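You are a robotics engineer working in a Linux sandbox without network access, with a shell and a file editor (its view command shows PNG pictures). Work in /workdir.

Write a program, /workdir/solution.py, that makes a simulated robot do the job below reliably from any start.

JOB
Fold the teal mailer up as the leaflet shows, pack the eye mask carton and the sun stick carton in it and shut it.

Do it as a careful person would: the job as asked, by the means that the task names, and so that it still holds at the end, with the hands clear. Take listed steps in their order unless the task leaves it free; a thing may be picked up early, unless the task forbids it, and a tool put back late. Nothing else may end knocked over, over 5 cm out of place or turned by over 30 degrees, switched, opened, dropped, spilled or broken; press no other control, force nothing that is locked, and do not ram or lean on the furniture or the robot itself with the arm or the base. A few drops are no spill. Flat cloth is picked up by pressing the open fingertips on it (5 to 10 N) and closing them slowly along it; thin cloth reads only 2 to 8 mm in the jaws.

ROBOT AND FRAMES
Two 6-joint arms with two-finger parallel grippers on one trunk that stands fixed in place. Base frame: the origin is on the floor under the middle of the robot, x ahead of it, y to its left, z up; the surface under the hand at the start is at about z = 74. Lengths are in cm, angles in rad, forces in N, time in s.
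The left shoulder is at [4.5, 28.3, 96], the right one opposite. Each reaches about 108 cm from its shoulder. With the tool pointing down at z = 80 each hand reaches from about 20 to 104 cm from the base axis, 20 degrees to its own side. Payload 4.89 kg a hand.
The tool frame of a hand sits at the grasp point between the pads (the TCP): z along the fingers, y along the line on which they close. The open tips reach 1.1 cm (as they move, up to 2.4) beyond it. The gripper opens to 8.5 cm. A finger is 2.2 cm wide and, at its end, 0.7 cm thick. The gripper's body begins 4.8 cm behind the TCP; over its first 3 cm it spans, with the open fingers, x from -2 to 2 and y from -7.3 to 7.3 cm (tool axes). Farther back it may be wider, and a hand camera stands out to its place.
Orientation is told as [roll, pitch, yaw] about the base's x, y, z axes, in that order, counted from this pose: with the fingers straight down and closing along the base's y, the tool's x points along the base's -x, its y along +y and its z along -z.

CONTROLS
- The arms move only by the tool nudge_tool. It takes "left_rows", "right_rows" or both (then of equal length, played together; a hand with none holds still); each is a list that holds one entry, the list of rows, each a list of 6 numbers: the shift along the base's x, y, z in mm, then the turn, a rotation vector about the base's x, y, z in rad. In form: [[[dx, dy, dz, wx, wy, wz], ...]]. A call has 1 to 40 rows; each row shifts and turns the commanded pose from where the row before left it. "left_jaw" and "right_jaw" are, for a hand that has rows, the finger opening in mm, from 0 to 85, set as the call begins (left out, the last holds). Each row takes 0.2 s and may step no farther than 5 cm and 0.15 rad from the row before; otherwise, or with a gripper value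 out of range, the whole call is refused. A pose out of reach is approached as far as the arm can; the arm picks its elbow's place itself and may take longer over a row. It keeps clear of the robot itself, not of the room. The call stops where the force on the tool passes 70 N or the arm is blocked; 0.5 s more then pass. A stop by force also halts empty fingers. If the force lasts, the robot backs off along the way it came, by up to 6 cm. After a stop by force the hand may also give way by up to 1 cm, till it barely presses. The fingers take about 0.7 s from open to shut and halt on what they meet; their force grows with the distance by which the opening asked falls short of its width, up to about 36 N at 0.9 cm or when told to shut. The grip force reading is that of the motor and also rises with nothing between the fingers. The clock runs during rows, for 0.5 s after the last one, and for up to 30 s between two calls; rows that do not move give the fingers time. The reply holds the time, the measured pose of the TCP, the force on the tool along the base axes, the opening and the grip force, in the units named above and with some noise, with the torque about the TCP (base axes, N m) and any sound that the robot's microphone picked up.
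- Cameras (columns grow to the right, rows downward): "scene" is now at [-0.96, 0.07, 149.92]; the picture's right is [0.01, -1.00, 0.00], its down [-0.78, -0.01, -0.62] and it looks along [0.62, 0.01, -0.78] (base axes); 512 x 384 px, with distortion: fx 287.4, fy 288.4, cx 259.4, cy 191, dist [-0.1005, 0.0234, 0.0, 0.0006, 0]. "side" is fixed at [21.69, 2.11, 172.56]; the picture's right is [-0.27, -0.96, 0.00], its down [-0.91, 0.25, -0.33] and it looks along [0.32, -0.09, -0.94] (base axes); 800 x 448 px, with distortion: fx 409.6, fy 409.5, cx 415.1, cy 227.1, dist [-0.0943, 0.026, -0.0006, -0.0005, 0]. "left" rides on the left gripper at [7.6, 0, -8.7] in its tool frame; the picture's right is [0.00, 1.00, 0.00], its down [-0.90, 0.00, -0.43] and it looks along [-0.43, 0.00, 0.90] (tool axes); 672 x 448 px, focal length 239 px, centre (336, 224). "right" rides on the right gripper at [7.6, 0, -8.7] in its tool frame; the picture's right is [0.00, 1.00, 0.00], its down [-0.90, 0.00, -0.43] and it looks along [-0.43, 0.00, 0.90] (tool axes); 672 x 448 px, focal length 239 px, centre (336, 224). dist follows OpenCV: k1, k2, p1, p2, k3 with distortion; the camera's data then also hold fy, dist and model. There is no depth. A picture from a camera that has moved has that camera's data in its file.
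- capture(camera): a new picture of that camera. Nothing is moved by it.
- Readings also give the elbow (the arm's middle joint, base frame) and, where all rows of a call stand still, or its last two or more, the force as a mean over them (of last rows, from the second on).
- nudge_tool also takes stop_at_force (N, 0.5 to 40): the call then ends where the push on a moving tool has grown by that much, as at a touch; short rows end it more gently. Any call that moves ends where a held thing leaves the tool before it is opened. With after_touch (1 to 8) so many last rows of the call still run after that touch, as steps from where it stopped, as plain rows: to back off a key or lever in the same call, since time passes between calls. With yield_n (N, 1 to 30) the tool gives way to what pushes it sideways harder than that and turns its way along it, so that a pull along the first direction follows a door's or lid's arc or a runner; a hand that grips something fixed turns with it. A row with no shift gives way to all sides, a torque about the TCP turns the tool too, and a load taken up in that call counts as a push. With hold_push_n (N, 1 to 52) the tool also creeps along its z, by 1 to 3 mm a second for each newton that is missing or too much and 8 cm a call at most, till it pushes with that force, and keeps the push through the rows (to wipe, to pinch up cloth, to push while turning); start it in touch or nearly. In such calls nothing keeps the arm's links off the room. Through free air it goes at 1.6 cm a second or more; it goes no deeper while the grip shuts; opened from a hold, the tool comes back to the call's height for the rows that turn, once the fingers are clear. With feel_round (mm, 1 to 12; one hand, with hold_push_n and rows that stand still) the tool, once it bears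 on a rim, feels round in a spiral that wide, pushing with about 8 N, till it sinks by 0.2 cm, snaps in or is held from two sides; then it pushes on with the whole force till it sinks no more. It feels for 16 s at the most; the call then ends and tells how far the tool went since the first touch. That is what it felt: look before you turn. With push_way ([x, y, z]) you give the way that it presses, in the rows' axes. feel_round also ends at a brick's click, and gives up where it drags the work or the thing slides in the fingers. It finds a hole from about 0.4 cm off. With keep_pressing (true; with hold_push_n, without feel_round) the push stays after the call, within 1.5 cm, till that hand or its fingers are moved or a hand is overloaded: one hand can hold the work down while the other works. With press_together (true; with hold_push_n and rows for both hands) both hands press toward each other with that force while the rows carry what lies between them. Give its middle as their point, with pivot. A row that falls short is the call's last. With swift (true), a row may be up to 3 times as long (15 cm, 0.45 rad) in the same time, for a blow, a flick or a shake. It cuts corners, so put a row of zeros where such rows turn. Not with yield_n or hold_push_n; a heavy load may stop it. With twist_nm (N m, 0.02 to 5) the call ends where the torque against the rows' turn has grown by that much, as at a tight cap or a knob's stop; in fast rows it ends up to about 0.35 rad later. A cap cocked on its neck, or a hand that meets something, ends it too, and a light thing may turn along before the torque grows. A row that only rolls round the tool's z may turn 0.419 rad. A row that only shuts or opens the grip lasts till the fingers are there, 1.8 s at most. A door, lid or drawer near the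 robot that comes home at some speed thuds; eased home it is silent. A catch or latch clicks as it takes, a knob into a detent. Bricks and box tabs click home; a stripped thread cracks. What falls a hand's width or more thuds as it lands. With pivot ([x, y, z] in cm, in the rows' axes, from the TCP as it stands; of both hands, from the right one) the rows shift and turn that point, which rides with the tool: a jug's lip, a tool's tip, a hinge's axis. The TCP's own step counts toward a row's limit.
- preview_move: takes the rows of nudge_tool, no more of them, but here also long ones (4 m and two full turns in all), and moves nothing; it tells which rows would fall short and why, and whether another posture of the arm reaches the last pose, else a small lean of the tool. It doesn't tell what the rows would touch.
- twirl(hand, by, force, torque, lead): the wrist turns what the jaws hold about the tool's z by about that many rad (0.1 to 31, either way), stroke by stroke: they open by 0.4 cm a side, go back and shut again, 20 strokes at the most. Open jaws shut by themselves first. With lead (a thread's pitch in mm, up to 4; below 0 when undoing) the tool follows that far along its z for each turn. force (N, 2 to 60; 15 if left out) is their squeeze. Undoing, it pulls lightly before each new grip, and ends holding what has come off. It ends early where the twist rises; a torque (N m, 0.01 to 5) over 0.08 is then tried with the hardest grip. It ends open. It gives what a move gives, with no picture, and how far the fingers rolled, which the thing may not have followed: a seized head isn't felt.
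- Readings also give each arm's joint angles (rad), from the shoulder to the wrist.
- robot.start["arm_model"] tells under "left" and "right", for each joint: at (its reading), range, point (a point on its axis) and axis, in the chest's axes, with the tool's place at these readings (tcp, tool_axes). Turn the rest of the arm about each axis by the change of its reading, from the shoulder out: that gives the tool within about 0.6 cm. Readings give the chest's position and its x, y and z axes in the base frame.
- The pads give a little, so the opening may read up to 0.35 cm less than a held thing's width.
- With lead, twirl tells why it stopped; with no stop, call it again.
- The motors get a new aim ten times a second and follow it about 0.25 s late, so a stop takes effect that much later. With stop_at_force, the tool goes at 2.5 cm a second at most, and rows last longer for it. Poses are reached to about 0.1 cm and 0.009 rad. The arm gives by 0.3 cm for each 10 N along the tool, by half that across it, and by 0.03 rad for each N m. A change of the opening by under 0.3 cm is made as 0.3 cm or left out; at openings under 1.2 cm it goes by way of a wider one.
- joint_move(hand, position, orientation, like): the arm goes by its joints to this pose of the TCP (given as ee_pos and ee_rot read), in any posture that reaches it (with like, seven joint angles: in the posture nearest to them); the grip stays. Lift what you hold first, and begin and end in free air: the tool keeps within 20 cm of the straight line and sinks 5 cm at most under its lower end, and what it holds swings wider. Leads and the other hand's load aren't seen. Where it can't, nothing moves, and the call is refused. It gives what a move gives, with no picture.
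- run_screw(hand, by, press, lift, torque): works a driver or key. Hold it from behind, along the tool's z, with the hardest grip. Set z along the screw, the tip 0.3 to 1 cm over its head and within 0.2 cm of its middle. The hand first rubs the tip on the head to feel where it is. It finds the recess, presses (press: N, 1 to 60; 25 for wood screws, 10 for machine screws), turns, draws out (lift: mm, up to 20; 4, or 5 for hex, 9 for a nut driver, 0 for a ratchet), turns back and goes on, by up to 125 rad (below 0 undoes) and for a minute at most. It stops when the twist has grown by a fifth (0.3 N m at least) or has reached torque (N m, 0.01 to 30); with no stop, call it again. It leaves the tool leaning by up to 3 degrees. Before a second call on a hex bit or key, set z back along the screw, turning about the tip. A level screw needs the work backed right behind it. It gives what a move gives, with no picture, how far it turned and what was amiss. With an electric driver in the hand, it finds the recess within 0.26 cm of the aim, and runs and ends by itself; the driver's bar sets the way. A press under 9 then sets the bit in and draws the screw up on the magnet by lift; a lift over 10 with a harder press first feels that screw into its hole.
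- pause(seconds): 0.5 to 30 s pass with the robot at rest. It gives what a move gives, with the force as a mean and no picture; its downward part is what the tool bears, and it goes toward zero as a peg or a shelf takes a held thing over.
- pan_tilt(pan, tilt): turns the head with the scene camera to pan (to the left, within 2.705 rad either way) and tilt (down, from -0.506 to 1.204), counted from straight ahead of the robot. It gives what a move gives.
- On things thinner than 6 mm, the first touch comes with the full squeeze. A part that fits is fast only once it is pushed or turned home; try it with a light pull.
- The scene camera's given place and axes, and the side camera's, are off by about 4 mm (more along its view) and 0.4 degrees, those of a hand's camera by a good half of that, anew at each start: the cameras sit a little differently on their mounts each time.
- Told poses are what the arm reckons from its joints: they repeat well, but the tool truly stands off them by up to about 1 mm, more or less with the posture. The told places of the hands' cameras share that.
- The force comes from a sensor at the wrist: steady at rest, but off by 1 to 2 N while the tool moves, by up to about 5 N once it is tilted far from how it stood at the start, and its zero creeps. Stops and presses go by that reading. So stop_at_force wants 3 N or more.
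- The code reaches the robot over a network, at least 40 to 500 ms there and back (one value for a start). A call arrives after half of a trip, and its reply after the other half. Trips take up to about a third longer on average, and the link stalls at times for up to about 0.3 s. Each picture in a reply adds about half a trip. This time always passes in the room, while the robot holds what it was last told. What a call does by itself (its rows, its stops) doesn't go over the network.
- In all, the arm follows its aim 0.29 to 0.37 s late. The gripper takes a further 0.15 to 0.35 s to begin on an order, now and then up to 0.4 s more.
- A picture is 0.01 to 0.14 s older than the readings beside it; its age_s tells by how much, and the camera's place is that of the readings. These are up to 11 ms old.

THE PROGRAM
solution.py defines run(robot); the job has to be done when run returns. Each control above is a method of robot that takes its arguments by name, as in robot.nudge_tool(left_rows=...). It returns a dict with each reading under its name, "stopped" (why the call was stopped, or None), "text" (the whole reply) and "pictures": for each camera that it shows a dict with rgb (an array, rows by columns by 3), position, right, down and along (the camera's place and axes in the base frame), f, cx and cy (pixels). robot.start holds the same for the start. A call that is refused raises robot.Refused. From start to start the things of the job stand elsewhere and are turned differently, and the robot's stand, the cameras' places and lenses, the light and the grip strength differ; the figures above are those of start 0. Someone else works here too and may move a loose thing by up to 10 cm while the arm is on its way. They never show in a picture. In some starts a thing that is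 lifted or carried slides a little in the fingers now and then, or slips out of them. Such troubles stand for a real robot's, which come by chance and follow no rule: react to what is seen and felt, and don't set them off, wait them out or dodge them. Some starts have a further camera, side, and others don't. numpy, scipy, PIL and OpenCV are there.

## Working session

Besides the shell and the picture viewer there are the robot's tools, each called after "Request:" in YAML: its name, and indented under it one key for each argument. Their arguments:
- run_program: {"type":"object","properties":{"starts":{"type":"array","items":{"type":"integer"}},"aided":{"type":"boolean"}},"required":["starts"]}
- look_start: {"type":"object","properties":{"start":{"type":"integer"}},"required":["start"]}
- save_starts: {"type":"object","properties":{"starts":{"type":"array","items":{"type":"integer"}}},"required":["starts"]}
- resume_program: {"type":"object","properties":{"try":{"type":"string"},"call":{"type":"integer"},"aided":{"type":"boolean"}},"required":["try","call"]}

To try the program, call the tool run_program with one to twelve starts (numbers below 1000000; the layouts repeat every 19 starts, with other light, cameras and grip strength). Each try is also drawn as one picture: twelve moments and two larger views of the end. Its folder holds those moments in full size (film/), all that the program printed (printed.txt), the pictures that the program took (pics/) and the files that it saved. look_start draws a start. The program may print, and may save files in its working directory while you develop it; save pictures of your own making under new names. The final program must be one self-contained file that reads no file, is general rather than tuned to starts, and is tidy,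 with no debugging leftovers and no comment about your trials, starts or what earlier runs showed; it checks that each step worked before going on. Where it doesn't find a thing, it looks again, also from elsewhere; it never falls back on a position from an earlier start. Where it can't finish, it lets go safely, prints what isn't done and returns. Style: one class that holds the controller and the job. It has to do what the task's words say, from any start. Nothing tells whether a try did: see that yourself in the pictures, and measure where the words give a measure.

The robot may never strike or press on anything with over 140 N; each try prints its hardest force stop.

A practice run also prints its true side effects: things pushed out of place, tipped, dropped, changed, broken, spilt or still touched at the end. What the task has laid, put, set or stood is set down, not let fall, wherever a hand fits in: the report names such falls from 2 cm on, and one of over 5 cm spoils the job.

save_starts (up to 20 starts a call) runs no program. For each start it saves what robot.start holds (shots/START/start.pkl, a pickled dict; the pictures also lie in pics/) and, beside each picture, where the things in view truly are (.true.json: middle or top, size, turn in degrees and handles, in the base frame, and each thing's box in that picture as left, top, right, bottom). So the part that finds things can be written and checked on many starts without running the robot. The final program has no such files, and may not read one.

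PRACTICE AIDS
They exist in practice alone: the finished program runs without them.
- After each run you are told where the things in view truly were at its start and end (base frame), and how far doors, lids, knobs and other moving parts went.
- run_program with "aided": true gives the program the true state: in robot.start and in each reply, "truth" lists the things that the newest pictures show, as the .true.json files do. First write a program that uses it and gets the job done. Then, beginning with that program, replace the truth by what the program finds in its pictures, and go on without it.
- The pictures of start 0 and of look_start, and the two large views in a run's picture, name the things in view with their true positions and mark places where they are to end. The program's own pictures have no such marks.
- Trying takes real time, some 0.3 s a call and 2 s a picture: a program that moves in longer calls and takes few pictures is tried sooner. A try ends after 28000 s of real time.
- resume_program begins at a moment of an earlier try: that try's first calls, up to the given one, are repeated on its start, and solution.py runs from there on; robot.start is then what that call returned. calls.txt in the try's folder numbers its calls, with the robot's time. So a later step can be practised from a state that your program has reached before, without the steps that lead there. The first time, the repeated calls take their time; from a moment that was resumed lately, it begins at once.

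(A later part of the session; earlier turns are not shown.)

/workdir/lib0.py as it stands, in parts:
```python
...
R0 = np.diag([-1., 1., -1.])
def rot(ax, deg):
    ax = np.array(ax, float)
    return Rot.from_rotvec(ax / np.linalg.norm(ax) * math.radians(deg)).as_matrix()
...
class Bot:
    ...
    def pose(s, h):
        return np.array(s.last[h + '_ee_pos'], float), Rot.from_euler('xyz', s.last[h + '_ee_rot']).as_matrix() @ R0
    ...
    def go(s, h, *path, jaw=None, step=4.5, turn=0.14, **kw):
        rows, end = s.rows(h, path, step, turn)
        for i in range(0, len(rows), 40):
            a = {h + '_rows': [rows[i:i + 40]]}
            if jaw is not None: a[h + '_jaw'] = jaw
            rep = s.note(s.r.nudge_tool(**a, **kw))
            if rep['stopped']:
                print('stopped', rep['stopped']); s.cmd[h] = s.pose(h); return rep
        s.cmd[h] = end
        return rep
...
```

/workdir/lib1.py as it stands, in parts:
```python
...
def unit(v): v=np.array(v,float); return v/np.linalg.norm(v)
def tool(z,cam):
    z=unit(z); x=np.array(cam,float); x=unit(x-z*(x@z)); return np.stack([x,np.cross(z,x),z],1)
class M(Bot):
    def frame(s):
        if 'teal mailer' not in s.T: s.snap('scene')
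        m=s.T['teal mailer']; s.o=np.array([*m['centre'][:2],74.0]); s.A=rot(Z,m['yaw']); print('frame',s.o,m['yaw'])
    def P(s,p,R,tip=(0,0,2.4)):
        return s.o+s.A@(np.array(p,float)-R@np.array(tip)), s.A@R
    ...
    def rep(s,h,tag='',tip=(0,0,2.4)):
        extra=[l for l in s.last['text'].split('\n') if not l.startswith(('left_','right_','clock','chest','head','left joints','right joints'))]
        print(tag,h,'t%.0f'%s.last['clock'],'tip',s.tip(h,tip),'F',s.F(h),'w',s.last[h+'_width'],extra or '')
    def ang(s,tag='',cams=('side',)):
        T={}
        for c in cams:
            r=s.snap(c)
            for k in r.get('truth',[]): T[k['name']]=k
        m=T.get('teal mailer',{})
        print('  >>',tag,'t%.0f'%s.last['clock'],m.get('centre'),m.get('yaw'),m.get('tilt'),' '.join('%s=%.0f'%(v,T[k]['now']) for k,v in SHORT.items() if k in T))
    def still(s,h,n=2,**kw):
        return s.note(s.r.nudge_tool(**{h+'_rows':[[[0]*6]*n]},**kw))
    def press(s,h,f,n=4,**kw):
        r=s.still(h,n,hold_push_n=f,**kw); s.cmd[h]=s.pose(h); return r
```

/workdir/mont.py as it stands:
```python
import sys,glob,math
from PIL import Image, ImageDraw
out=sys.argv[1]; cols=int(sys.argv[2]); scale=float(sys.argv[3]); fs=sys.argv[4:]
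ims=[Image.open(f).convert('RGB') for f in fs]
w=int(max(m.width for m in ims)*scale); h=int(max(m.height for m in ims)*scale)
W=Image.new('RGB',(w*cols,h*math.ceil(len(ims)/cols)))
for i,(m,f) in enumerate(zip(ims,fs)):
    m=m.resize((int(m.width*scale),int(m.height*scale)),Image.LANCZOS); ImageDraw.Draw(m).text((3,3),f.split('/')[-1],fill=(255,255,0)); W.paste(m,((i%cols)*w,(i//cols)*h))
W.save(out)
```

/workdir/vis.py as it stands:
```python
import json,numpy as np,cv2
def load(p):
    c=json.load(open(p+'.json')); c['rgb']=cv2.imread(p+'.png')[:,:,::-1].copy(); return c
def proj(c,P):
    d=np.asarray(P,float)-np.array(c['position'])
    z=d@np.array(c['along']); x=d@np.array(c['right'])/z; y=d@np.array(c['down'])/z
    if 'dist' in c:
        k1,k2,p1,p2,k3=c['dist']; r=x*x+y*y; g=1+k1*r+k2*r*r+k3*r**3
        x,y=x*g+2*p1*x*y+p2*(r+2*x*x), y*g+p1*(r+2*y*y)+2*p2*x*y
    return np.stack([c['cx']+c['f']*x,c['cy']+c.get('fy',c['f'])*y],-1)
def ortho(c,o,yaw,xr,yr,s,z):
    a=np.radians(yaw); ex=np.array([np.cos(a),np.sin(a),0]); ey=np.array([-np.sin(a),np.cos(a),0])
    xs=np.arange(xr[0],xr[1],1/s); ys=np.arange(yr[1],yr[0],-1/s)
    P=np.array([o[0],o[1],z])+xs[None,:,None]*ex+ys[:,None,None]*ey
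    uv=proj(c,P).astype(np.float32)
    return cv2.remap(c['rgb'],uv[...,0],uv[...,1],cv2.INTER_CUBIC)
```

Request:
resume_program:
  try: "runs/003_start14"
  call: 23
  aided: true

```text
start 14: the program ran to its end; ended at 56 s after 14 calls; force stops 0; side effects: gift is still touched; picture: runs/004_start14/film.png
truly, at the start (base frame, cm): teal mailer middle [59.4, 0.8, 74.1], turned -94.0 degrees; eye mask carton middle [55.9, 38.1, 74.9], turned 100.0 degrees; teal mailer inside top [59.8, 0.7, 74.3], turned -94.0 degrees; sun stick carton middle [51.2, -26.7, 74.9], turned -87.0 degrees; pink rugby ball middle [77.5, 42.0, 79.6], turned 93.0 degrees; teal mailer right inner wall middle [57.9, -18.0, 74.1], turned to -0.0 degrees (shut 90.0, open 0.0); teal mailer right wall top middle [58.2, -14.8, 74.1], turned to -0.0 degrees (shut 90.0, open 0.0); teal mailer right outer wall middle [58.4, -11.5, 74.1], turned to -0.0 degrees (shut 90.0, open 0.0); teal mailer right back ear middle [66.2, -10.9, 74.1], turned to 0.0 degrees (shut 90.0, open 0.0); teal mailer left inner wall middle [60.8, 19.5, 74.1], turned to -0.0 degrees (shut 90.0, open 0.0); teal mailer right front ear middle [50.8, -9.7, 74.1], turned to -0.0 degrees (shut 90.0, open 0.0); teal mailer right lid wing middle [74.1, -10.7, 74.1], turned to 0.0 degrees (shut 90.0, open 0.0); teal mailer left wall top middle [60.5, 16.3, 74.1], turned to -0.0 degrees (shut 90.0, open 0.0); teal mailer left back ear middle [67.9, 11.3, 74.1], turned to 0.0 degrees (shut 90.0, open 0.0); teal mailer left outer wall middle [60.3, 13.0, 74.1], turned to -0.0 degrees (shut 90.0, open 0.0); teal mailer left lid wing middle [75.6, 9.9, 74.1], turned to 0.0 degrees (shut 90.0, open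 0.0)
truly, at the end (base frame, cm): teal mailer middle [59.5, 0.8, 74.1], turned -94.0 degrees; eye mask carton middle [55.9, 38.1, 74.9], turned 100.0 degrees; teal mailer inside top [59.9, 0.7, 74.3], turned -94.0 degrees; sun stick carton middle [51.2, -26.7, 74.9], turned -87.0 degrees; teal mailer right front ear middle [51.1, -9.8, 74.2], turned to 0.0 degrees (shut 90.0, open 0.0); teal mailer front wall middle [51.7, 1.3, 74.2], turned to 1.3 degrees (shut 90.0, open 0.0); teal mailer left outer wall middle [60.3, 13.0, 74.1], turned to 0.0 degrees (shut 90.0, open 0.0); teal mailer back wall middle [67.4, 0.2, 74.2], turned to 0.1 degrees (shut 90.0, open 0.0); teal mailer left front ear middle [52.6, 12.4, 74.2], turned to 0.0 degrees (shut 90.0, open 0.0); teal mailer left back ear middle [67.9, 11.4, 74.2], turned to 0.0 degrees (shut 90.0, open 0.0); teal mailer left wall top middle [60.5, 16.3, 74.2], turned to -0.0 degrees (shut 90.0, open 0.0); teal mailer right outer wall middle [58.7, -11.5, 74.2], turned to 0.1 degrees (shut 90.0, open 0.0); teal mailer left inner wall middle [60.7, 19.5, 74.2], turned to -0.0 degrees (shut 90.0, open 0.0); teal mailer right wall top middle [58.5, -14.8, 74.2], turned to -0.0 degrees (shut 90.0, open 0.0); teal mailer lid middle [75.0, -0.3, 74.2], turned to -0.0 degrees (shut 90.0, open 0.0); teal mailer left lid wing middle [75.7, 10.1, 74.2], turned to 0.0 degrees (shut 90.0, open 0.0)
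truly, parts that move: teal mailer right inner wall turns from 90 (shut) to 0 (open) degrees: -0 at the start, -0 to -0 on the way, -0 at the end; teal mailer right wall top turns from 90 (shut) to 0 (open) degrees: -0 at the start, -0 to -0 on the way, -0 at the end; teal mailer right outer wall turns from 90 (shut) to 0 (open) degrees: -0 at the start, -0 to 0.1 on the way, 0.1 at the end; teal mailer right back ear turns from 90 (shut) to 0 (open) degrees: 0 at the start, 0 to 0 on the way, 0 at the end; teal mailer left inner wall turns from 90 (shut) to 0 (open) degrees: -0 at the start, -0 to -0 on the way, -0 at the end; teal mailer right front ear turns from 90 (shut) to 0 (open) degrees: -0 at the start, -0 to -0 on the way, 0 at the end; teal mailer right lid wing turns from 90 (shut) to 0 (open) degrees: 0 at the start, 0 to 0 on the way, 0 at the end; teal mailer left wall top turns from 90 (shut) to 0 (open) degrees: -0 at the start, -0 to -0 on the way, -0 at the end
up right t39 tip [  5.96 -12.3    0.04] F [-0.01  0.1   0.2 ] w 0.0 
-12.1 right t40 tip [  6.04 -12.05   0.16] F [-0.18  0.13 -0.14] w 0.0 
-12.0 right t42 tip [  6.04 -11.89   0.09] F [-0.24  0.12 -0.17] w 0.0 
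-11.9 right t44 tip [  6.03 -11.88   0.1 ] F [-0.47 -1.24 -0.37] w 0.0 
-11.8 right t45 tip [  6.04 -11.79   0.13] F [ 0.22 -2.98 -0.08] w 0.0 
-11.7 right t46 tip [  6.07 -11.72   0.12] F [ 0.31 -3.81  0.04] w 0.0 
 left t46 tip [-2.98  0.14  0.35] F [-1.03  0.09 18.68] w 0.0 
1 right t48 tip [  6.06 -11.7    0.43] F [-0.2  -3.16 -0.4 ] w 0.0 
2 right t50 tip [  6.04 -11.6    0.69] F [-0.12  0.05 -0.48] w 0.0 
3 right t51 tip [  6.02 -11.55   1.03] F [-0.02 -0.5  -0.53] w 0.0 
4 right t52 tip [  6.03 -11.51   1.32] F [-0.11 -0.41 -0.59] w 0.0 
5 right t54 tip [  6.02 -11.45   1.65] F [ 0.06 -0.07 -0.82] w 0.0 
6 right t56 tip [  6.02 -11.34   1.86] F [-0.09 -0.2  -0.62] w 0.0 
  >> lift t56 [59.5, 0.8, 74.1] -94.0 0 F=1 B=0 lid=-0 Ro=0 Rt=-0 Lo=0 Lt=-0 Li=-0 RFe=0 LFe=0 LBe=0 Lw=0
57.96434164047241
```

```bash
cd /workdir; cat > solution.py <<'E'
import sys; sys.path.insert(0,'/workdir')
from lib1 import *
def run(robot):
    t0=time.time()
    b=M(robot); b.o=np.array([59.4,.8,74]); b.A=rot(Z,-94.4)
    RL=tool([.6,0,-1],-Y)
    b.go('left',b.P([3,2,4],RL),b.P([3,2,.8],RL),jaw=0)
    b.press('left',30,keep_pressing=True,push_way=[0,0,-1]); b.rep('left','held')
    RR=tool(-Z,-Y)
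    b.go('right',b.P([5,-12.5,10],RR),b.P([5,-12.5,1],RR),b.P([5,-12.3,-.02],RR),jaw=0);b.rep('right','down')
    b.go('right',*[b.P([5,-11.6,-.02],RR)]*3); b.rep('right','push'); b.rep('left')
    for k in range(1,7):
        b.go('right',*[b.P([5,-11.6+5.95*(1-math.cos(k*.05)),k*.3],RR)]*3); b.rep('right',k)
    b.ang('lift',('right',))
    print(time.time()-t0)
E
```

```text
(no output)
```

Request:
run_program:
  starts: [14]
  aided: true

```text
start 14: the program ran to its end; ended at 19 s after 11 calls; force stops 0; side effects: gift is still touched; picture: runs/005_start14/film.png
truly, at the start (base frame, cm): teal mailer middle [59.4, 0.8, 74.1], turned -94.0 degrees; eye mask carton middle [55.9, 38.1, 74.9], turned 100.0 degrees; teal mailer inside top [59.8, 0.7, 74.3], turned -94.0 degrees; sun stick carton middle [51.2, -26.7, 74.9], turned -87.0 degrees; pink rugby ball middle [77.5, 42.0, 79.6], turned 93.0 degrees; teal mailer right inner wall middle [57.9, -18.0, 74.1], turned to -0.0 degrees (shut 90.0, open 0.0); teal mailer right wall top middle [58.2, -14.8, 74.1], turned to -0.0 degrees (shut 90.0, open 0.0); teal mailer right outer wall middle [58.4, -11.5, 74.1], turned to -0.0 degrees (shut 90.0, open 0.0); teal mailer right back ear middle [66.2, -10.9, 74.1], turned to 0.0 degrees (shut 90.0, open 0.0); teal mailer left inner wall middle [60.8, 19.5, 74.1], turned to -0.0 degrees (shut 90.0, open 0.0); teal mailer right front ear middle [50.8, -9.7, 74.1], turned to -0.0 degrees (shut 90.0, open 0.0); teal mailer right lid wing middle [74.1, -10.7, 74.1], turned to 0.0 degrees (shut 90.0, open 0.0); teal mailer left wall top middle [60.5, 16.3, 74.1], turned to -0.0 degrees (shut 90.0, open 0.0); teal mailer left back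 ear middle [67.9, 11.3, 74.1], turned to 0.0 degrees (shut 90.0, open 0.0); teal mailer left outer wall middle [60.3, 13.0, 74.1], turned to -0.0 degrees (shut 90.0, open 0.0); teal mailer left lid wing middle [75.6, 9.9, 74.1], turned to 0.0 degrees (shut 90.0, open 0.0)
truly, at the end (base frame, cm): teal mailer middle [59.5, 0.7, 74.1], turned -94.0 degrees; eye mask carton middle [55.9, 38.1, 74.9], turned 100.0 degrees; teal mailer inside top [59.9, 0.7, 74.3], turned -94.0 degrees; sun stick carton middle [51.2, -26.7, 74.9], turned -87.0 degrees; teal mailer back wall middle [67.3, 0.2, 74.1], turned to 0.0 degrees (shut 90.0, open 0.0); teal mailer front wall middle [51.7, 1.3, 74.2], turned to 0.9 degrees (shut 90.0, open 0.0); teal mailer right front ear middle [51.0, -9.8, 74.2], turned to 0.0 degrees (shut 90.0, open 0.0); teal mailer right outer wall middle [58.6, -11.5, 74.1], turned to 0.0 degrees (shut 90.0, open 0.0); teal mailer right back ear middle [66.3, -10.9, 74.1], turned to 0.0 degrees (shut 90.0, open 0.0); teal mailer lid middle [75.0, -0.4, 74.2], turned to -0.0 degrees (shut 90.0, open 0.0); teal mailer right wall top middle [58.3, -14.8, 74.2], turned to -0.0 degrees (shut 90.0, open 0.0); teal mailer left back ear middle [68.0, 11.3, 74.2], turned to 0.0 degrees (shut 90.0, open 0.0); teal mailer left outer wall middle [60.4, 13.0, 74.1], turned to 0.0 degrees (shut 90.0, open 0.0); teal mailer right lid wing middle [74.2, -10.7, 74.2], turned to -0.0 degrees (shut 90.0, open 0.0); teal mailer left front ear middle [52.6, 12.4, 74.2], turned to 0.0 degrees (shut 90.0, open 0.0); teal mailer right inner wall middle [58.1, -18.0, 74.2], turned to -0.0 degrees (shut 90.0, open 0.0)
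truly, parts that move: teal mailer right inner wall turns from 90 (shut) to 0 (open) degrees: -0 at the start, -0 to -0 on the way, -0 at the end; teal mailer right wall top turns from 90 (shut) to 0 (open) degrees: -0 at the start, -0 to -0 on the way, -0 at the end; teal mailer right outer wall turns from 90 (shut) to 0 (open) degrees: -0 at the start, -0 to -0 on the way, 0 at the end; teal mailer right back ear turns from 90 (shut) to 0 (open) degrees: 0 at the start, 0 to 0 on the way, 0 at the end; teal mailer left inner wall turns from 90 (shut) to 0 (open) degrees: -0 at the start, -0 to -0 on the way, -0 at the end; teal mailer right front ear turns from 90 (shut) to 0 (open) degrees: -0 at the start, -0 to -0 on the way, 0 at the end; teal mailer right lid wing turns from 90 (shut) to 0 (open) degrees: 0 at the start, 0 to 0 on the way, -0 at the end; teal mailer left wall top turns from 90 (shut) to 0 (open) degrees: -0 at the start, -0 to -0 on the way, -0 at the end
held left t5 tip [3.01 2.04 0.33] F [-1.45 -3.04 17.98] w 0.0 
down right t8 tip [  5.05 -12.4    0.04] F [-0.4  -0.03  0.  ] w 0.0 
push right t9 tip [  5.06 -11.85   0.05] F [-0.26 -4.62  1.03] w 0.0 
 left t9 tip [3.02 2.09 0.33] F [-0.98 -5.35 30.75] w 0.0 
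1 right t11 tip [  5.06 -11.86   0.31] F [ 0.62 -3.64 -0.74] w 0.0 
2 right t12 tip [  5.05 -11.8    0.5 ] F [ 0.66 -5.18 -1.34] w 0.0 
3 right t14 tip [  5.01 -11.6    0.98] F [-0.16 -0.33 -0.29] w 0.0 
4 right t15 tip [  5.02 -11.51   1.26] F [-0.06 -0.02 -0.41] w 0.0 
5 right t17 tip [  5.   -11.44   1.62] F [-0.15 -0.25 -0.05] w 0.0 
6 right t18 tip [  5.   -11.4    1.85] F [-0.2  -0.59 -0.44] w 0.0 
  >> lift t18 [59.5, 0.7, 74.1] -94.0 0 F=1 B=0 lid=-0 Ro=0 Rt=-0 Ri=-0 Lo=0 RFe=0 LFe=0 RBe=0 LBe=0 Rw=-0
63.694785356521606
```

```bash
cd /workdir; cat > solution.py <<'E'
import sys; sys.path.insert(0,'/workdir')
from lib1 import *
def run(robot):
    t0=time.time()
    b=M(robot); b.o=np.array([59.5,.75,74]); b.A=rot(Z,-94.4)
    RR=tool(-Z,-Y)
    b.go('right',b.P([5,-12.3,-.15],RR));b.rep('right','down')
    b.go('right',*[b.P([5,-11.3,-.1],RR)]*2); b.rep('right','push'); b.rep('left')
    def arc(a): a=math.radians(a); return [5,-11.3+5.95*(1-math.cos(a)),5.95*math.sin(a)]
    b.go('right',*[b.P(arc(a),RR) for a in (7,14,21)]); b.rep('right','lift')
    b.still('right',3); b.rep('right','still')
    b.ang('lift',('right',))
    b.still('right',10); b.rep('right','still')
    print(time.time()-t0)
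E
```

```text
(no output)
```

Request:
resume_program:
  try: "runs/005_start14"
  call: 3
  aided: true

```text
start 14: the program ran to its end; ended at 16 s after 6 calls; force stops 0; side effects: gift is still touched; picture: runs/006_start14/film.png
truly, at the start (base frame, cm): teal mailer middle [59.4, 0.8, 74.1], turned -94.0 degrees; eye mask carton middle [55.9, 38.1, 74.9], turned 100.0 degrees; teal mailer inside top [59.8, 0.7, 74.3], turned -94.0 degrees; sun stick carton middle [51.2, -26.7, 74.9], turned -87.0 degrees; pink rugby ball middle [77.5, 42.0, 79.6], turned 93.0 degrees; teal mailer right inner wall middle [57.9, -18.0, 74.1], turned to -0.0 degrees (shut 90.0, open 0.0); teal mailer right wall top middle [58.2, -14.8, 74.1], turned to -0.0 degrees (shut 90.0, open 0.0); teal mailer right outer wall middle [58.4, -11.5, 74.1], turned to -0.0 degrees (shut 90.0, open 0.0); teal mailer right back ear middle [66.2, -10.9, 74.1], turned to 0.0 degrees (shut 90.0, open 0.0); teal mailer left inner wall middle [60.8, 19.5, 74.1], turned to -0.0 degrees (shut 90.0, open 0.0); teal mailer right front ear middle [50.8, -9.7, 74.1], turned to -0.0 degrees (shut 90.0, open 0.0); teal mailer right lid wing middle [74.1, -10.7, 74.1], turned to 0.0 degrees (shut 90.0, open 0.0); teal mailer left wall top middle [60.5, 16.3, 74.1], turned to -0.0 degrees (shut 90.0, open 0.0); teal mailer left back ear middle [67.9, 11.3, 74.1], turned to 0.0 degrees (shut 90.0, open 0.0); teal mailer left outer wall middle [60.3, 13.0, 74.1], turned to -0.0 degrees (shut 90.0, open 0.0); teal mailer left lid wing middle [75.6, 9.9, 74.1], turned to 0.0 degrees (shut 90.0, open 0.0)
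truly, at the end (base frame, cm): teal mailer middle [59.7, 0.7, 74.1], turned -94.0 degrees; eye mask carton middle [55.9, 38.1, 74.9], turned 100.0 degrees; teal mailer inside top [60.1, 0.7, 74.3], turned -94.0 degrees; sun stick carton middle [51.2, -26.7, 74.9], turned -87.0 degrees; teal mailer back wall middle [67.6, 0.2, 74.2], turned to 0.1 degrees (shut 90.0, open 0.0); teal mailer front wall middle [51.9, 1.3, 74.1], turned to 0.0 degrees (shut 90.0, open 0.0); teal mailer right front ear middle [51.3, -9.9, 74.2], turned to 0.1 degrees (shut 90.0, open 0.0); teal mailer right outer wall middle [58.9, -11.5, 74.2], turned to 0.1 degrees (shut 90.0, open 0.0); teal mailer right back ear middle [66.7, -10.9, 74.2], turned to 0.2 degrees (shut 90.0, open 0.0); teal mailer lid middle [75.2, -0.3, 74.2], turned to -0.0 degrees (shut 90.0, open 0.0); teal mailer right wall top middle [58.7, -14.8, 74.2], turned to -0.0 degrees (shut 90.0, open 0.0); teal mailer left back ear middle [68.1, 11.3, 74.2], turned to 0.0 degrees (shut 90.0, open 0.0); teal mailer left outer wall middle [60.5, 13.0, 74.2], turned to 0.4 degrees (shut 90.0, open 0.0); teal mailer left front ear middle [52.8, 12.3, 74.2], turned to 0.0 degrees (shut 90.0, open 0.0); teal mailer right lid wing middle [74.6, -10.6, 74.2], turned to 0.1 degrees (shut 90.0, open 0.0); teal mailer right inner wall middle [58.5, -18.0, 74.2], turned to -0.0 degrees (shut 90.0, open 0.0)
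truly, parts that move: teal mailer right inner wall turns from 90 (shut) to 0 (open) degrees: -0 at the start, -0 to -0 on the way, -0 at the end; teal mailer right wall top turns from 90 (shut) to 0 (open) degrees: -0 at the start, -0 to -0 on the way, -0 at the end; teal mailer right outer wall turns from 90 (shut) to 0 (open) degrees: -0 at the start, -0 to 0.1 on the way, 0.1 at the end; teal mailer right back ear turns from 90 (shut) to 0 (open) degrees: 0 at the start, 0 to 0.2 on the way, 0.2 at the end; teal mailer left inner wall turns from 90 (shut) to 0 (open) degrees: -0 at the start, -0 to -0 on the way, -0 at the end; teal mailer right front ear turns from 90 (shut) to 0 (open) degrees: -0 at the start, -0 to 0.1 on the way, 0.1 at the end; teal mailer right lid wing turns from 90 (shut) to 0 (open) degrees: 0 at the start, 0 to 0.1 on the way, 0.1 at the end; teal mailer left wall top turns from 90 (shut) to 0 (open) degrees: -0 at the start, -0 to -0 on the way, -0 at the end
down right t9 tip [  4.98 -12.31   0.  ] F [ 0.91 -2.64  4.9 ] w 0.0 
push right t10 tip [  4.98 -11.71   0.04] F [  0.15 -12.42   6.3 ] w 0.0 
 left t10 tip [2.9  2.15 0.34] F [-1.7  -0.03 29.7 ] w 0.0 
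lift right t12 tip [  5.   -10.81   2.12] F [ 0.08  0.21 -0.6 ] w 0.0 
still right t13 tip [  5.   -10.81   2.11] F [ 0.07  0.17 -0.67] w 0.0 
  >> lift t13 [59.7, 0.7, 74.1] -94.0 0 F=0 B=0 lid=-0 Ro=0 Rt=-0 Ri=-0 Lo=0 RFe=0 LFe=0 RBe=0 LBe=0 Rw=0
still right t16 tip [  5.01 -10.81   2.11] F [ 0.05  0.15 -0.67] w 0.0 
30.44020986557007
```

```bash
cd /workdir; cat >> vis.py <<'E'
def back(c,uv,z):
    uv=np.atleast_2d(np.array(uv,float))
    if 'dist' in c:
        K=np.array([[c['f'],0,c['cx']],[0,c['fy'],c['cy']],[0,0,1]]); xy=cv2.undistortPoints(uv[:,None],K,np.array(c['dist']))[:,0]
    else: xy=(uv-[c['cx'],c['cy']])/c['f']
    d=np.array(c['along'])+xy[:,:1]*np.array(c['right'])+xy[:,1:]*np.array(c['down'])
    p=np.array(c['position']); return p+d*((z-p[2])/d[:,2:])
E
python3 -c "
from vis import *
c=load('runs/002_start14/pics/010_left'); print(back(c,[(10,40),(660,41)],74))
W=np.zeros((5*260,4*400,3),np.uint8)
for i in range(19):
    c=load(f'shots/{i}/pics/000_scene')
    im=ortho(c,(0,0),-90,(-80,80),(20,124),2.5,74).copy()
    for x in range(20,124,10): cv2.line(im,(0,int((124-x)*2.5)),(8 if x%50 else 400,int((124-x)*2.5)),(255,255,0),1)
    cv2.line(im,(200,0),(200,260),(255,255,0),1); cv2.putText(im,str(i),(12,20),0,.6,(255,255,255),2)
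    W[(i//4)*260:(i//4)*260+260,(i%4)*400:(i%4)*400+400]=im
cv2.imwrite('v/a.png',W[:,:,::-1])
"
```

```text
[[ 42.85114104 -30.73876907  74.        ]
 [ 43.03696818  16.25772179  74.        ]]
```

View /workdir/v/a.png

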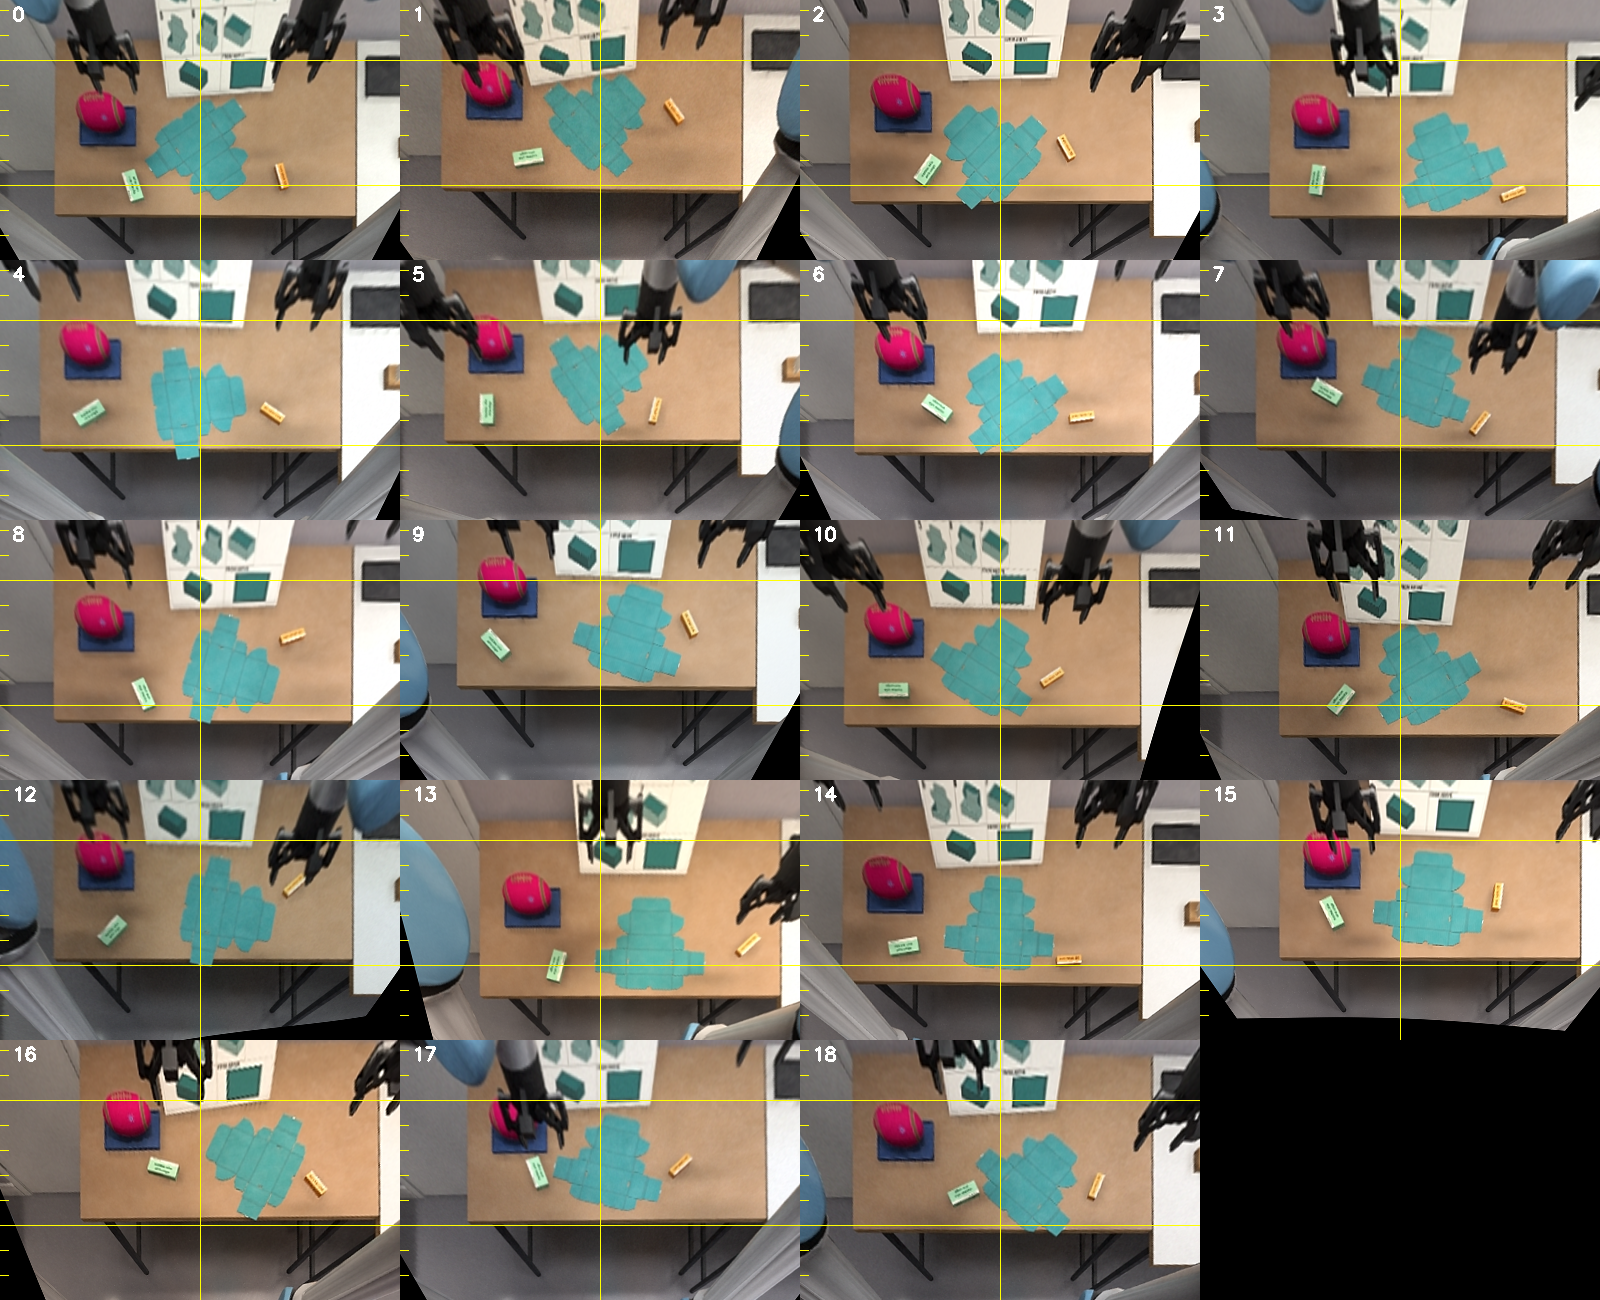

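```bash
cd /workdir; cat > solution.py <<'E'
import sys; sys.path.insert(0,'/workdir')
from lib1 import *
def run(robot):
    t0=time.time()
    b=M(robot); b.o=np.array([59.4,.8,74]); b.A=rot(Z,-94.4)
    RV=tool(-Z,-Y); TO=(0,0,1.1)
    b.go('left',b.P([-2,2,4],RV,TO),b.P([-2,2,.6],RV,TO),jaw=85)
    b.go('left',*[b.P([-2,2,0],RV,TO)]*3); b.rep('left','press',TO)
    b.o=np.array([54,4,74]); b.A=rot(Z,-92)
    b.go('left',b.P([-2,2,0],RV,TO),step=1.5); b.rep('left','drag',TO)
    b.o=np.array([50,4,74]); b.A=rot(Z,-90)
    b.go('left',b.P([-2,2,0],RV,TO),step=1.5); b.rep('left','drag',TO)
    RL=tool([.7,0,-1],-Y)
    b.go('left',b.P([-2,2,2],RV,TO)); b.go('left',b.P([-4,2.5,2],RL),b.P([-4,2.5,.8],RL),jaw=0)
    b.go('left',*[b.P([-4,2.5,-.4],RL)]*3); b.rep('left','held')
    b.ang('drag',('side',)); b.frame()
    RR=tool([0,1,-.7],Z)
    def arc(a,r=5): a=math.radians(a); return np.array([6,-4.9-r*math.cos(a)-.15*math.sin(a),.15+r*math.sin(a)-.15*math.cos(a)])
    TP=(0.9,0,2.4)
    TP=(1.1,0,2.4)
    b.go('right',b.P([6,-16,10],RR,TP),b.P([6,-14,-.5],RR,TP),b.P([6,-9.9,-.5],RR,TP),jaw=0);b.rep('right','under',TP)
    for a in (0,5,10,20,30):
        b.go('right',*[b.P(arc(a),RR,TP)]*3); b.rep('right',a,TP)
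    b.ang('30',('side',))
    b.go('right',b.P(arc(10),RR,TP)); b.ang('30 free',('side',))
    for a in (30,45,60,75,90):
        b.go('right',*[b.P(arc(a),RR,TP)]*3); b.rep('right',a,TP)
    b.ang('90',('side',))
    b.go('right',b.P(arc(60),RR,TP),b.P(arc(30),RR,TP),b.P(arc(10),RR,TP)); b.ang('90 free',('side',))
    robot.pause(seconds=5);  b.ang('90 free',('side',))
    print(time.time()-t0)
E
```

```text
(no output)
```

Request:
run_program:
  starts: [14]
  aided: true

```text
start 14: the program ran to its end; ended at 45 s after 27 calls; force stops 0; side effects: gift is still touched; picture: runs/007_start14/film.png
truly, at the start (base frame, cm): teal mailer middle [59.4, 0.8, 74.1], turned -94.0 degrees; eye mask carton middle [55.9, 38.1, 74.9], turned 100.0 degrees; teal mailer inside top [59.8, 0.7, 74.3], turned -94.0 degrees; sun stick carton middle [51.2, -26.7, 74.9], turned -87.0 degrees; pink rugby ball middle [77.5, 42.0, 79.6], turned 93.0 degrees; teal mailer right inner wall middle [57.9, -18.0, 74.1], turned to -0.0 degrees (shut 90.0, open 0.0); teal mailer right wall top middle [58.2, -14.8, 74.1], turned to -0.0 degrees (shut 90.0, open 0.0); teal mailer right outer wall middle [58.4, -11.5, 74.1], turned to -0.0 degrees (shut 90.0, open 0.0); teal mailer right back ear middle [66.2, -10.9, 74.1], turned to 0.0 degrees (shut 90.0, open 0.0); teal mailer left inner wall middle [60.8, 19.5, 74.1], turned to -0.0 degrees (shut 90.0, open 0.0); teal mailer right front ear middle [50.8, -9.7, 74.1], turned to -0.0 degrees (shut 90.0, open 0.0); teal mailer right lid wing middle [74.1, -10.7, 74.1], turned to 0.0 degrees (shut 90.0, open 0.0); teal mailer left wall top middle [60.5, 16.3, 74.1], turned to -0.0 degrees (shut 90.0,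 open 0.0); teal mailer left back ear middle [67.9, 11.3, 74.1], turned to 0.0 degrees (shut 90.0, open 0.0); teal mailer left outer wall middle [60.3, 13.0, 74.1], turned to -0.0 degrees (shut 90.0, open 0.0); teal mailer left lid wing middle [75.6, 9.9, 74.1], turned to 0.0 degrees (shut 90.0, open 0.0)
truly, at the end (base frame, cm): teal mailer middle [53.2, 2.4, 74.1], turned -92.0 degrees; eye mask carton middle [55.9, 38.1, 74.9], turned 100.0 degrees; teal mailer inside top [53.6, 2.4, 74.3], turned -92.0 degrees; sun stick carton middle [51.2, -26.7, 74.9], turned -87.0 degrees; teal mailer left outer wall middle [53.6, 14.7, 74.2], turned to 0.1 degrees (shut 90.0, open 0.0); teal mailer left front ear middle [45.9, 13.7, 74.2], turned to 0.1 degrees (shut 90.0, open 0.0); teal mailer left wall top middle [53.7, 18.0, 74.2], turned to 0.0 degrees (shut 90.0, open 0.0); teal mailer front wall middle [45.4, 2.6, 74.2], turned to 0.1 degrees (shut 90.0, open 0.0); teal mailer left back ear middle [61.3, 13.3, 74.2], turned to 0.0 degrees (shut 90.0, open 0.0); teal mailer back wall middle [61.1, 2.1, 74.1], turned to 0.0 degrees (shut 90.0, open 0.0); teal mailer left inner wall middle [53.8, 21.2, 74.2], turned to 0.0 degrees (shut 90.0, open 0.0); teal mailer right front ear middle [45.2, -8.5, 74.2], turned to 0.0 degrees (shut 90.0, open 0.0); teal mailer left lid wing middle [69.1, 12.2, 74.2], turned to 0.0 degrees (shut 90.0, open 0.0); teal mailer lid middle [68.8, 1.9, 74.2], turned to -0.0 degrees (shut 90.0, open 0.0); teal mailer right outer wall middle [52.9, -9.9, 74.2], turned to 0.1 degrees (shut 90.0, open 0.0); teal mailer right back ear middle [60.6, -9.0, 74.2], turned to 0.0 degrees (shut 90.0, open 0.0)
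truly, parts that move: teal mailer right inner wall turns from 90 (shut) to 0 (open) degrees: -0 at the start, -0 to -0 on the way, -0 at the end; teal mailer right wall top turns from 90 (shut) to 0 (open) degrees: -0 at the start, -0 to -0 on the way, 0 at the end; teal mailer right outer wall turns from 90 (shut) to 0 (open) degrees: -0 at the start, -0 to 0.1 on the way, 0.1 at the end; teal mailer right back ear turns from 90 (shut) to 0 (open) degrees: 0 at the start, 0 to 0 on the way, 0 at the end; teal mailer left inner wall turns from 90 (shut) to 0 (open) degrees: -0 at the start, -0 to -0 on the way, 0 at the end; teal mailer right front ear turns from 90 (shut) to 0 (open) degrees: -0 at the start, -0 to -0 on the way, 0 at the end; teal mailer right lid wing turns from 90 (shut) to 0 (open) degrees: 0 at the start, 0 to 0 on the way, 0 at the end; teal mailer left wall top turns from 90 (shut) to 0 (open) degrees: -0 at the start, -0 to -0 on the way, 0 at the end
press left t5 tip [-1.95  1.94  0.27] F [-0.48 -1.89  8.13] w 8.57 
drag left t7 tip [-1.94  2.09  0.25] F [0.49 3.12 7.8 ] w 8.61 
drag left t8 tip [-1.96  2.08  0.27] F [-0.3  1.9  7.3] w 8.61 
held left t13 tip [-3.97  2.42  0.41] F [ 0.34 -2.87 22.9 ] w 0.0 
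  >> drag t13 [53.2, 2.4, 74.1] -92.0 0 F=0 B=0 lid=-0 Ro=0 Lo=0 Lt=0 Li=0 RFe=0 LFe=0 RBe=0 LBe=0 Lw=0
frame [53.2  2.4 74. ] -92.0
under right t19 tip [  5.96 -14.87   3.54] F [-2.72  0.51  4.1 ] w 0.0 ["right hand out of reach, approached as far as the arm can: row 25 (row 25: the arm would meet the robot's body; short by 0.6 cm and 0.0 rad)"]
0 right t21 tip [  5.98 -14.89   4.01] F [-2.3   0.66  3.66] w 0.0 
5 right t22 tip [  6.   -14.88   4.51] F [-2.77  0.7   3.23] w 0.0 
10 right t24 tip [  5.98 -14.81   4.96] F [-2.77  0.46  3.29] w 0.0 
20 right t25 tip [  5.97 -14.65   5.79] F [-2.55  0.39  3.42] w 0.0 
30 right t27 tip [  5.98 -14.26   6.52] F [-2.7   0.38  3.19] w 0.0 
  >> 30 t27 [53.2, 2.4, 74.1] -92.0 0 F=0 B=0 lid=-0 Ro=0 Lo=0 Lt=0 Li=0 RFe=0 LFe=0 RBe=0 LBe=0 Lw=0
  >> 30 free t28 [53.2, 2.4, 74.1] -92.0 0 F=0 B=0 lid=-0 Ro=0 Lo=0 Lt=0 Li=0 RFe=0 LFe=0 RBe=0 LBe=0 Lw=0
30 right t30 tip [  6.01 -14.28   6.53] F [-2.79  0.54  3.43] w 0.0 
45 right t32 tip [  6.   -13.49   7.67] F [-2.86  0.43  3.62] w 0.0 
60 right t33 tip [  5.95 -12.48   8.5 ] F [-3.02  0.39  3.64] w 0.0 
75 right t35 tip [  5.91 -11.32   9.03] F [-2.56  0.4   3.42] w 0.0 
90 right t36 tip [ 5.98 -9.99  9.18] F [-2.66  0.61  3.76] w 0.0 
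  >> 90 t36 [53.2, 2.4, 74.1] -92.0 0 F=0 B=0 lid=-0 Ro=0 Rt=0 Lo=0 Lt=0 Li=0 RFe=0 LFe=0 LBe=0 Lw=0
  >> 90 free t38 [53.2, 2.4, 74.1] -92.0 0 F=0 B=0 lid=-0 Ro=0 Lo=0 Lt=0 Li=0 RFe=0 LFe=0 RBe=0 LBe=0 Lw=0
  >> 90 free t38 [53.2, 2.4, 74.1] -92.0 0 F=0 B=0 lid=-0 Ro=0 Lo=0 Lt=0 Li=0 RFe=0 LFe=0 RBe=0 LBe=0 Lw=0
127.87093377113342
```

```bash
cd /workdir; cat > kin.py <<'E'
from lib1 import *
import pickle
class Arm:
    def __init__(s,m,chest=(0,0,96.)):
        k=[0,1,3,4,5,6]
        s.q0=np.array(m['at'])[k]; s.rng=np.array(m['range'])[k]; s.pt=np.array(m['point'])[k]+chest; s.ax=np.array([unit(a) for a in np.array(m['axis'])[k]])
        s.p0=np.array(m['tcp'])+chest; s.R0=np.array(m['tool_axes']).T
    def fk(s,q,full=False):
        R=np.eye(3); t=np.zeros(3); pts=[]; axs=[]
        for i in range(6):
            pts.append(R@s.pt[i]+t); axs.append(R@s.ax[i])
            Ri=cv2.Rodrigues(s.ax[i]*(q[i]-s.q0[i]))[0]
            t=t+R@(s.pt[i]-Ri@s.pt[i]); R=R@Ri
        return (R@s.p0+t,R@s.R0,np.array(pts),np.array(axs))
    def ik(s,p,R,q):
        q=np.array(q,float)
        for it in range(200):
            a,A,pts,axs=s.fk(q)
            e=np.r_[(p-a)/30,cv2.Rodrigues(R@A.T)[0][:,0]]
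            if np.abs(e).max()<1e-4: return q,True
            J=np.vstack([np.cross(axs,a-pts).T/30,axs.T])
            d=J.T@np.linalg.solve(J@J.T+1e-4*np.eye(6),e); q=q+d*min(1,.2/np.abs(d).max())
        return q,False
if __name__=='__main__':
    st=pickle.load(open('shots/4/start.pkl','rb'))
    a=Arm(st['arm_model']['right'])
    print(st['arm_model']['right']['axis'])
    for name,R in [('R0',R0),('p45 camup',tool([1,0,-1],Z)),('p35 camup',tool([.7,0,-1],Z)),('diag',tool([.6,.5,-1],Z)),('side',tool([0,1,-1],Z)),('side2',tool([0,1,-1],-X)),('back',tool([-1,0,-1],Z))]:
        q,ok=a.ik(np.array([44,4,76.]),R,a.q0); print(name,ok,q,'\n',a.fk(q)[2][2:].round(0).tolist())
E
python3 kin.py; python3 mont.py v/a.png 2 1 runs/007_start14/film/0[58]*
```

```text
[[0.0, 0.0, 1.0], [-0.0504, 0.9987, 0.0], [0.0, 0.0, 0.0], [-0.0504, 0.9987, 0.0], [0.0504, -0.9987, 0.0], [-0.9987, -0.0504, -0.0002], [0.0002, 0.0004, -1.0]]
R0 True [0.65 0.6  1.88 2.48 1.57 0.65] 
 [[25.0, -27.0, 131.0], [44.0, -12.0, 100.0], [36.0, -2.0, 100.0], [44.0, 4.0, 90.0]]
p45 camup True [0.88 0.8  2.09 3.46 2.15 3.85] 
 [[25.0, -18.0, 126.0], [31.0, -11.0, 88.0], [21.0, -2.0, 88.0], [34.0, 4.0, 86.0]]
p35 camup True [0.83 0.71 2.08 3.23 2.01 3.87] 
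 [[24.0, -21.0, 128.0], [33.0, -11.0, 92.0], [24.0, -3.0, 92.0], [36.0, 4.0, 88.0]]
diag True [0.64 0.73 2.24 3.63 1.54 3.1 ] 
 [[28.0, -24.0, 128.0], [34.0, -20.0, 89.0], [26.0, -10.0, 89.0], [37.0, -2.0, 87.0]]
side True [0.37 0.72 2.21 3.27 0.85 2.07] 
 [[32.0, -31.0, 128.0], [40.0, -28.0, 90.0], [35.0, -16.0, 90.0], [44.0, -6.0, 86.0]]
side2 True [0.37 0.72 2.21 3.27 0.85 0.5 ] 
 [[32.0, -31.0, 128.0], [40.0, -28.0, 90.0], [35.0, -16.0, 90.0], [44.0, -6.0, 86.0]]
back True [0.51 0.86 1.38 1.52 1.22 0.37] 
 [[34.0, -26.0, 124.0], [61.0, -11.0, 100.0], [55.0, 0.0, 100.0], [54.0, 4.0, 86.0]]
```

View /workdir/runs/007_start14/film.png

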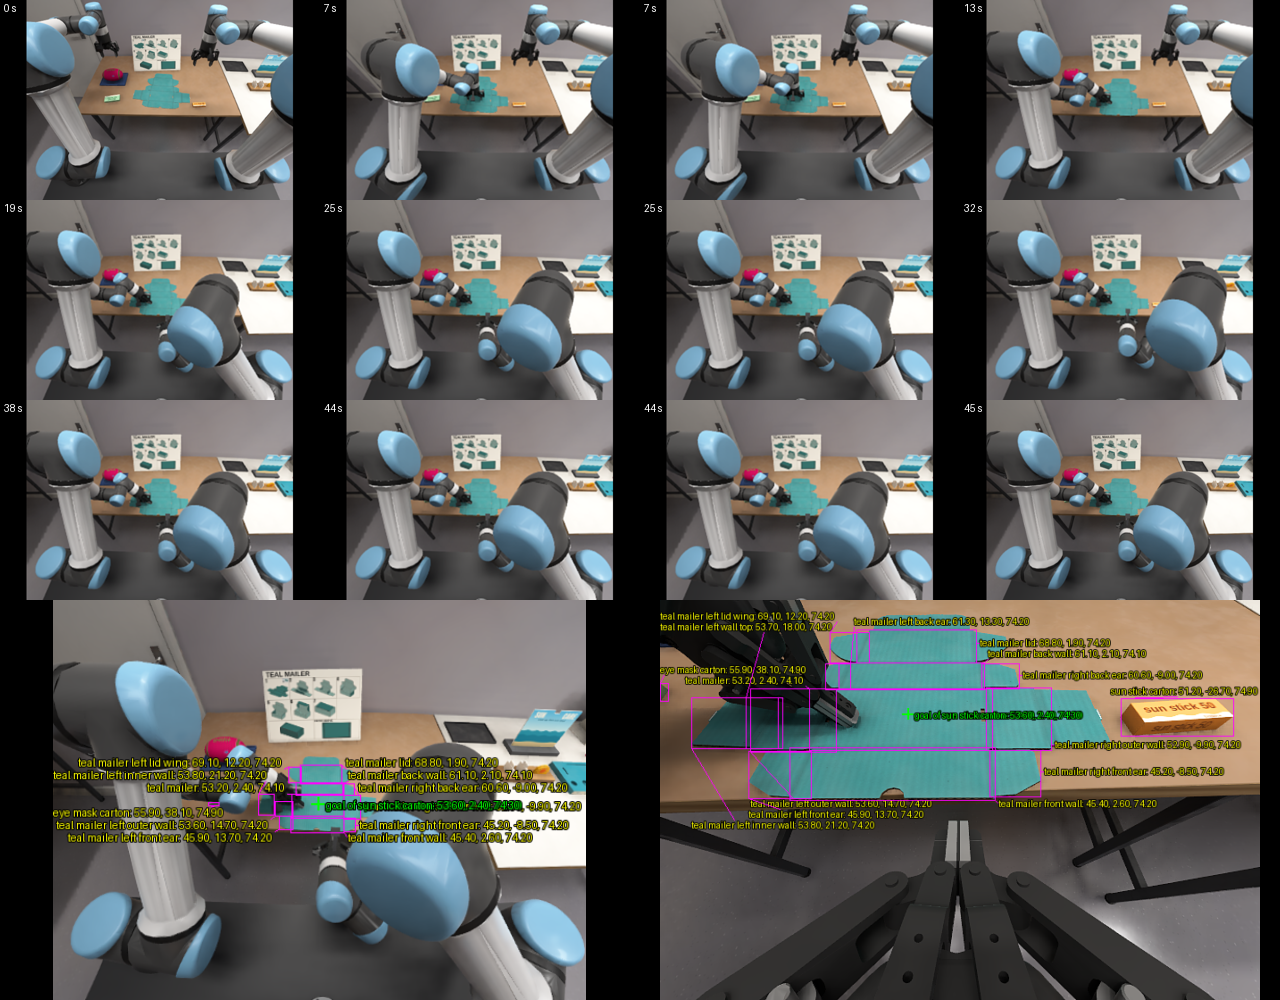

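```bash
cd /workdir; python3 - <<'E'
s=open('lib0.py').read()
s=s.replace("""            if rep['stopped']:""","""            if 'out of reach' in rep['text']:
                print([l for l in rep['text'].split('\\n') if 'out of reach' in l]); s.cmd[h] = s.pose(h); return rep
            if rep['stopped']:""")
open('lib0.py','w').write(s)
E
cat > solution.py <<'E'
import sys; sys.path.insert(0,'/workdir')
from lib1 import *
def run(robot):
    t0=time.time()
    b=M(robot); b.frame()
    RL=tool([0,.6,-1],X); TP=(1.1,0,2.4)
    b.go('left',b.P([0,0,3],RL),b.P([0,0,.8],RL),b.P([0,0,-.3],RL),jaw=0); b.rep('left','held')
    RR=tool([0,-1,-1],Z)
    def arc(a,r=10.5): a=math.radians(a); return np.array([9.3+r*math.cos(a),3,r*math.sin(a)-1.8])
    b.go('right',b.P([20,8,10],RR,TP),b.P([19.8,8,-1.8],RR,TP),b.P(arc(0),RR,TP),jaw=0);b.rep('right','under',TP)
    for a in (0,4,8,12,20,30):
        b.go('right',*[b.P(arc(a),RR,TP)]*3); b.rep('right',a,TP)
    b.ang('30',('right',))
    b.go('right',b.P(arc(15),RR,TP),b.P(arc(0),RR,TP)); b.ang('30 free',('right',))
    for a in (15,30,45,60,75,90):
        b.go('right',*[b.P(arc(a),RR,TP)]*3); b.rep('right',a,TP)
    b.ang('90',('right',))
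    b.go('right',*[b.P(arc(a),RR,TP) for a in (75,60,45,30,15,0)]); b.ang('90 free',('right',))
    robot.pause(seconds=5);  b.ang('90 free',('right',))
    print(time.time()-t0)
E
```

```text
(no output)
```

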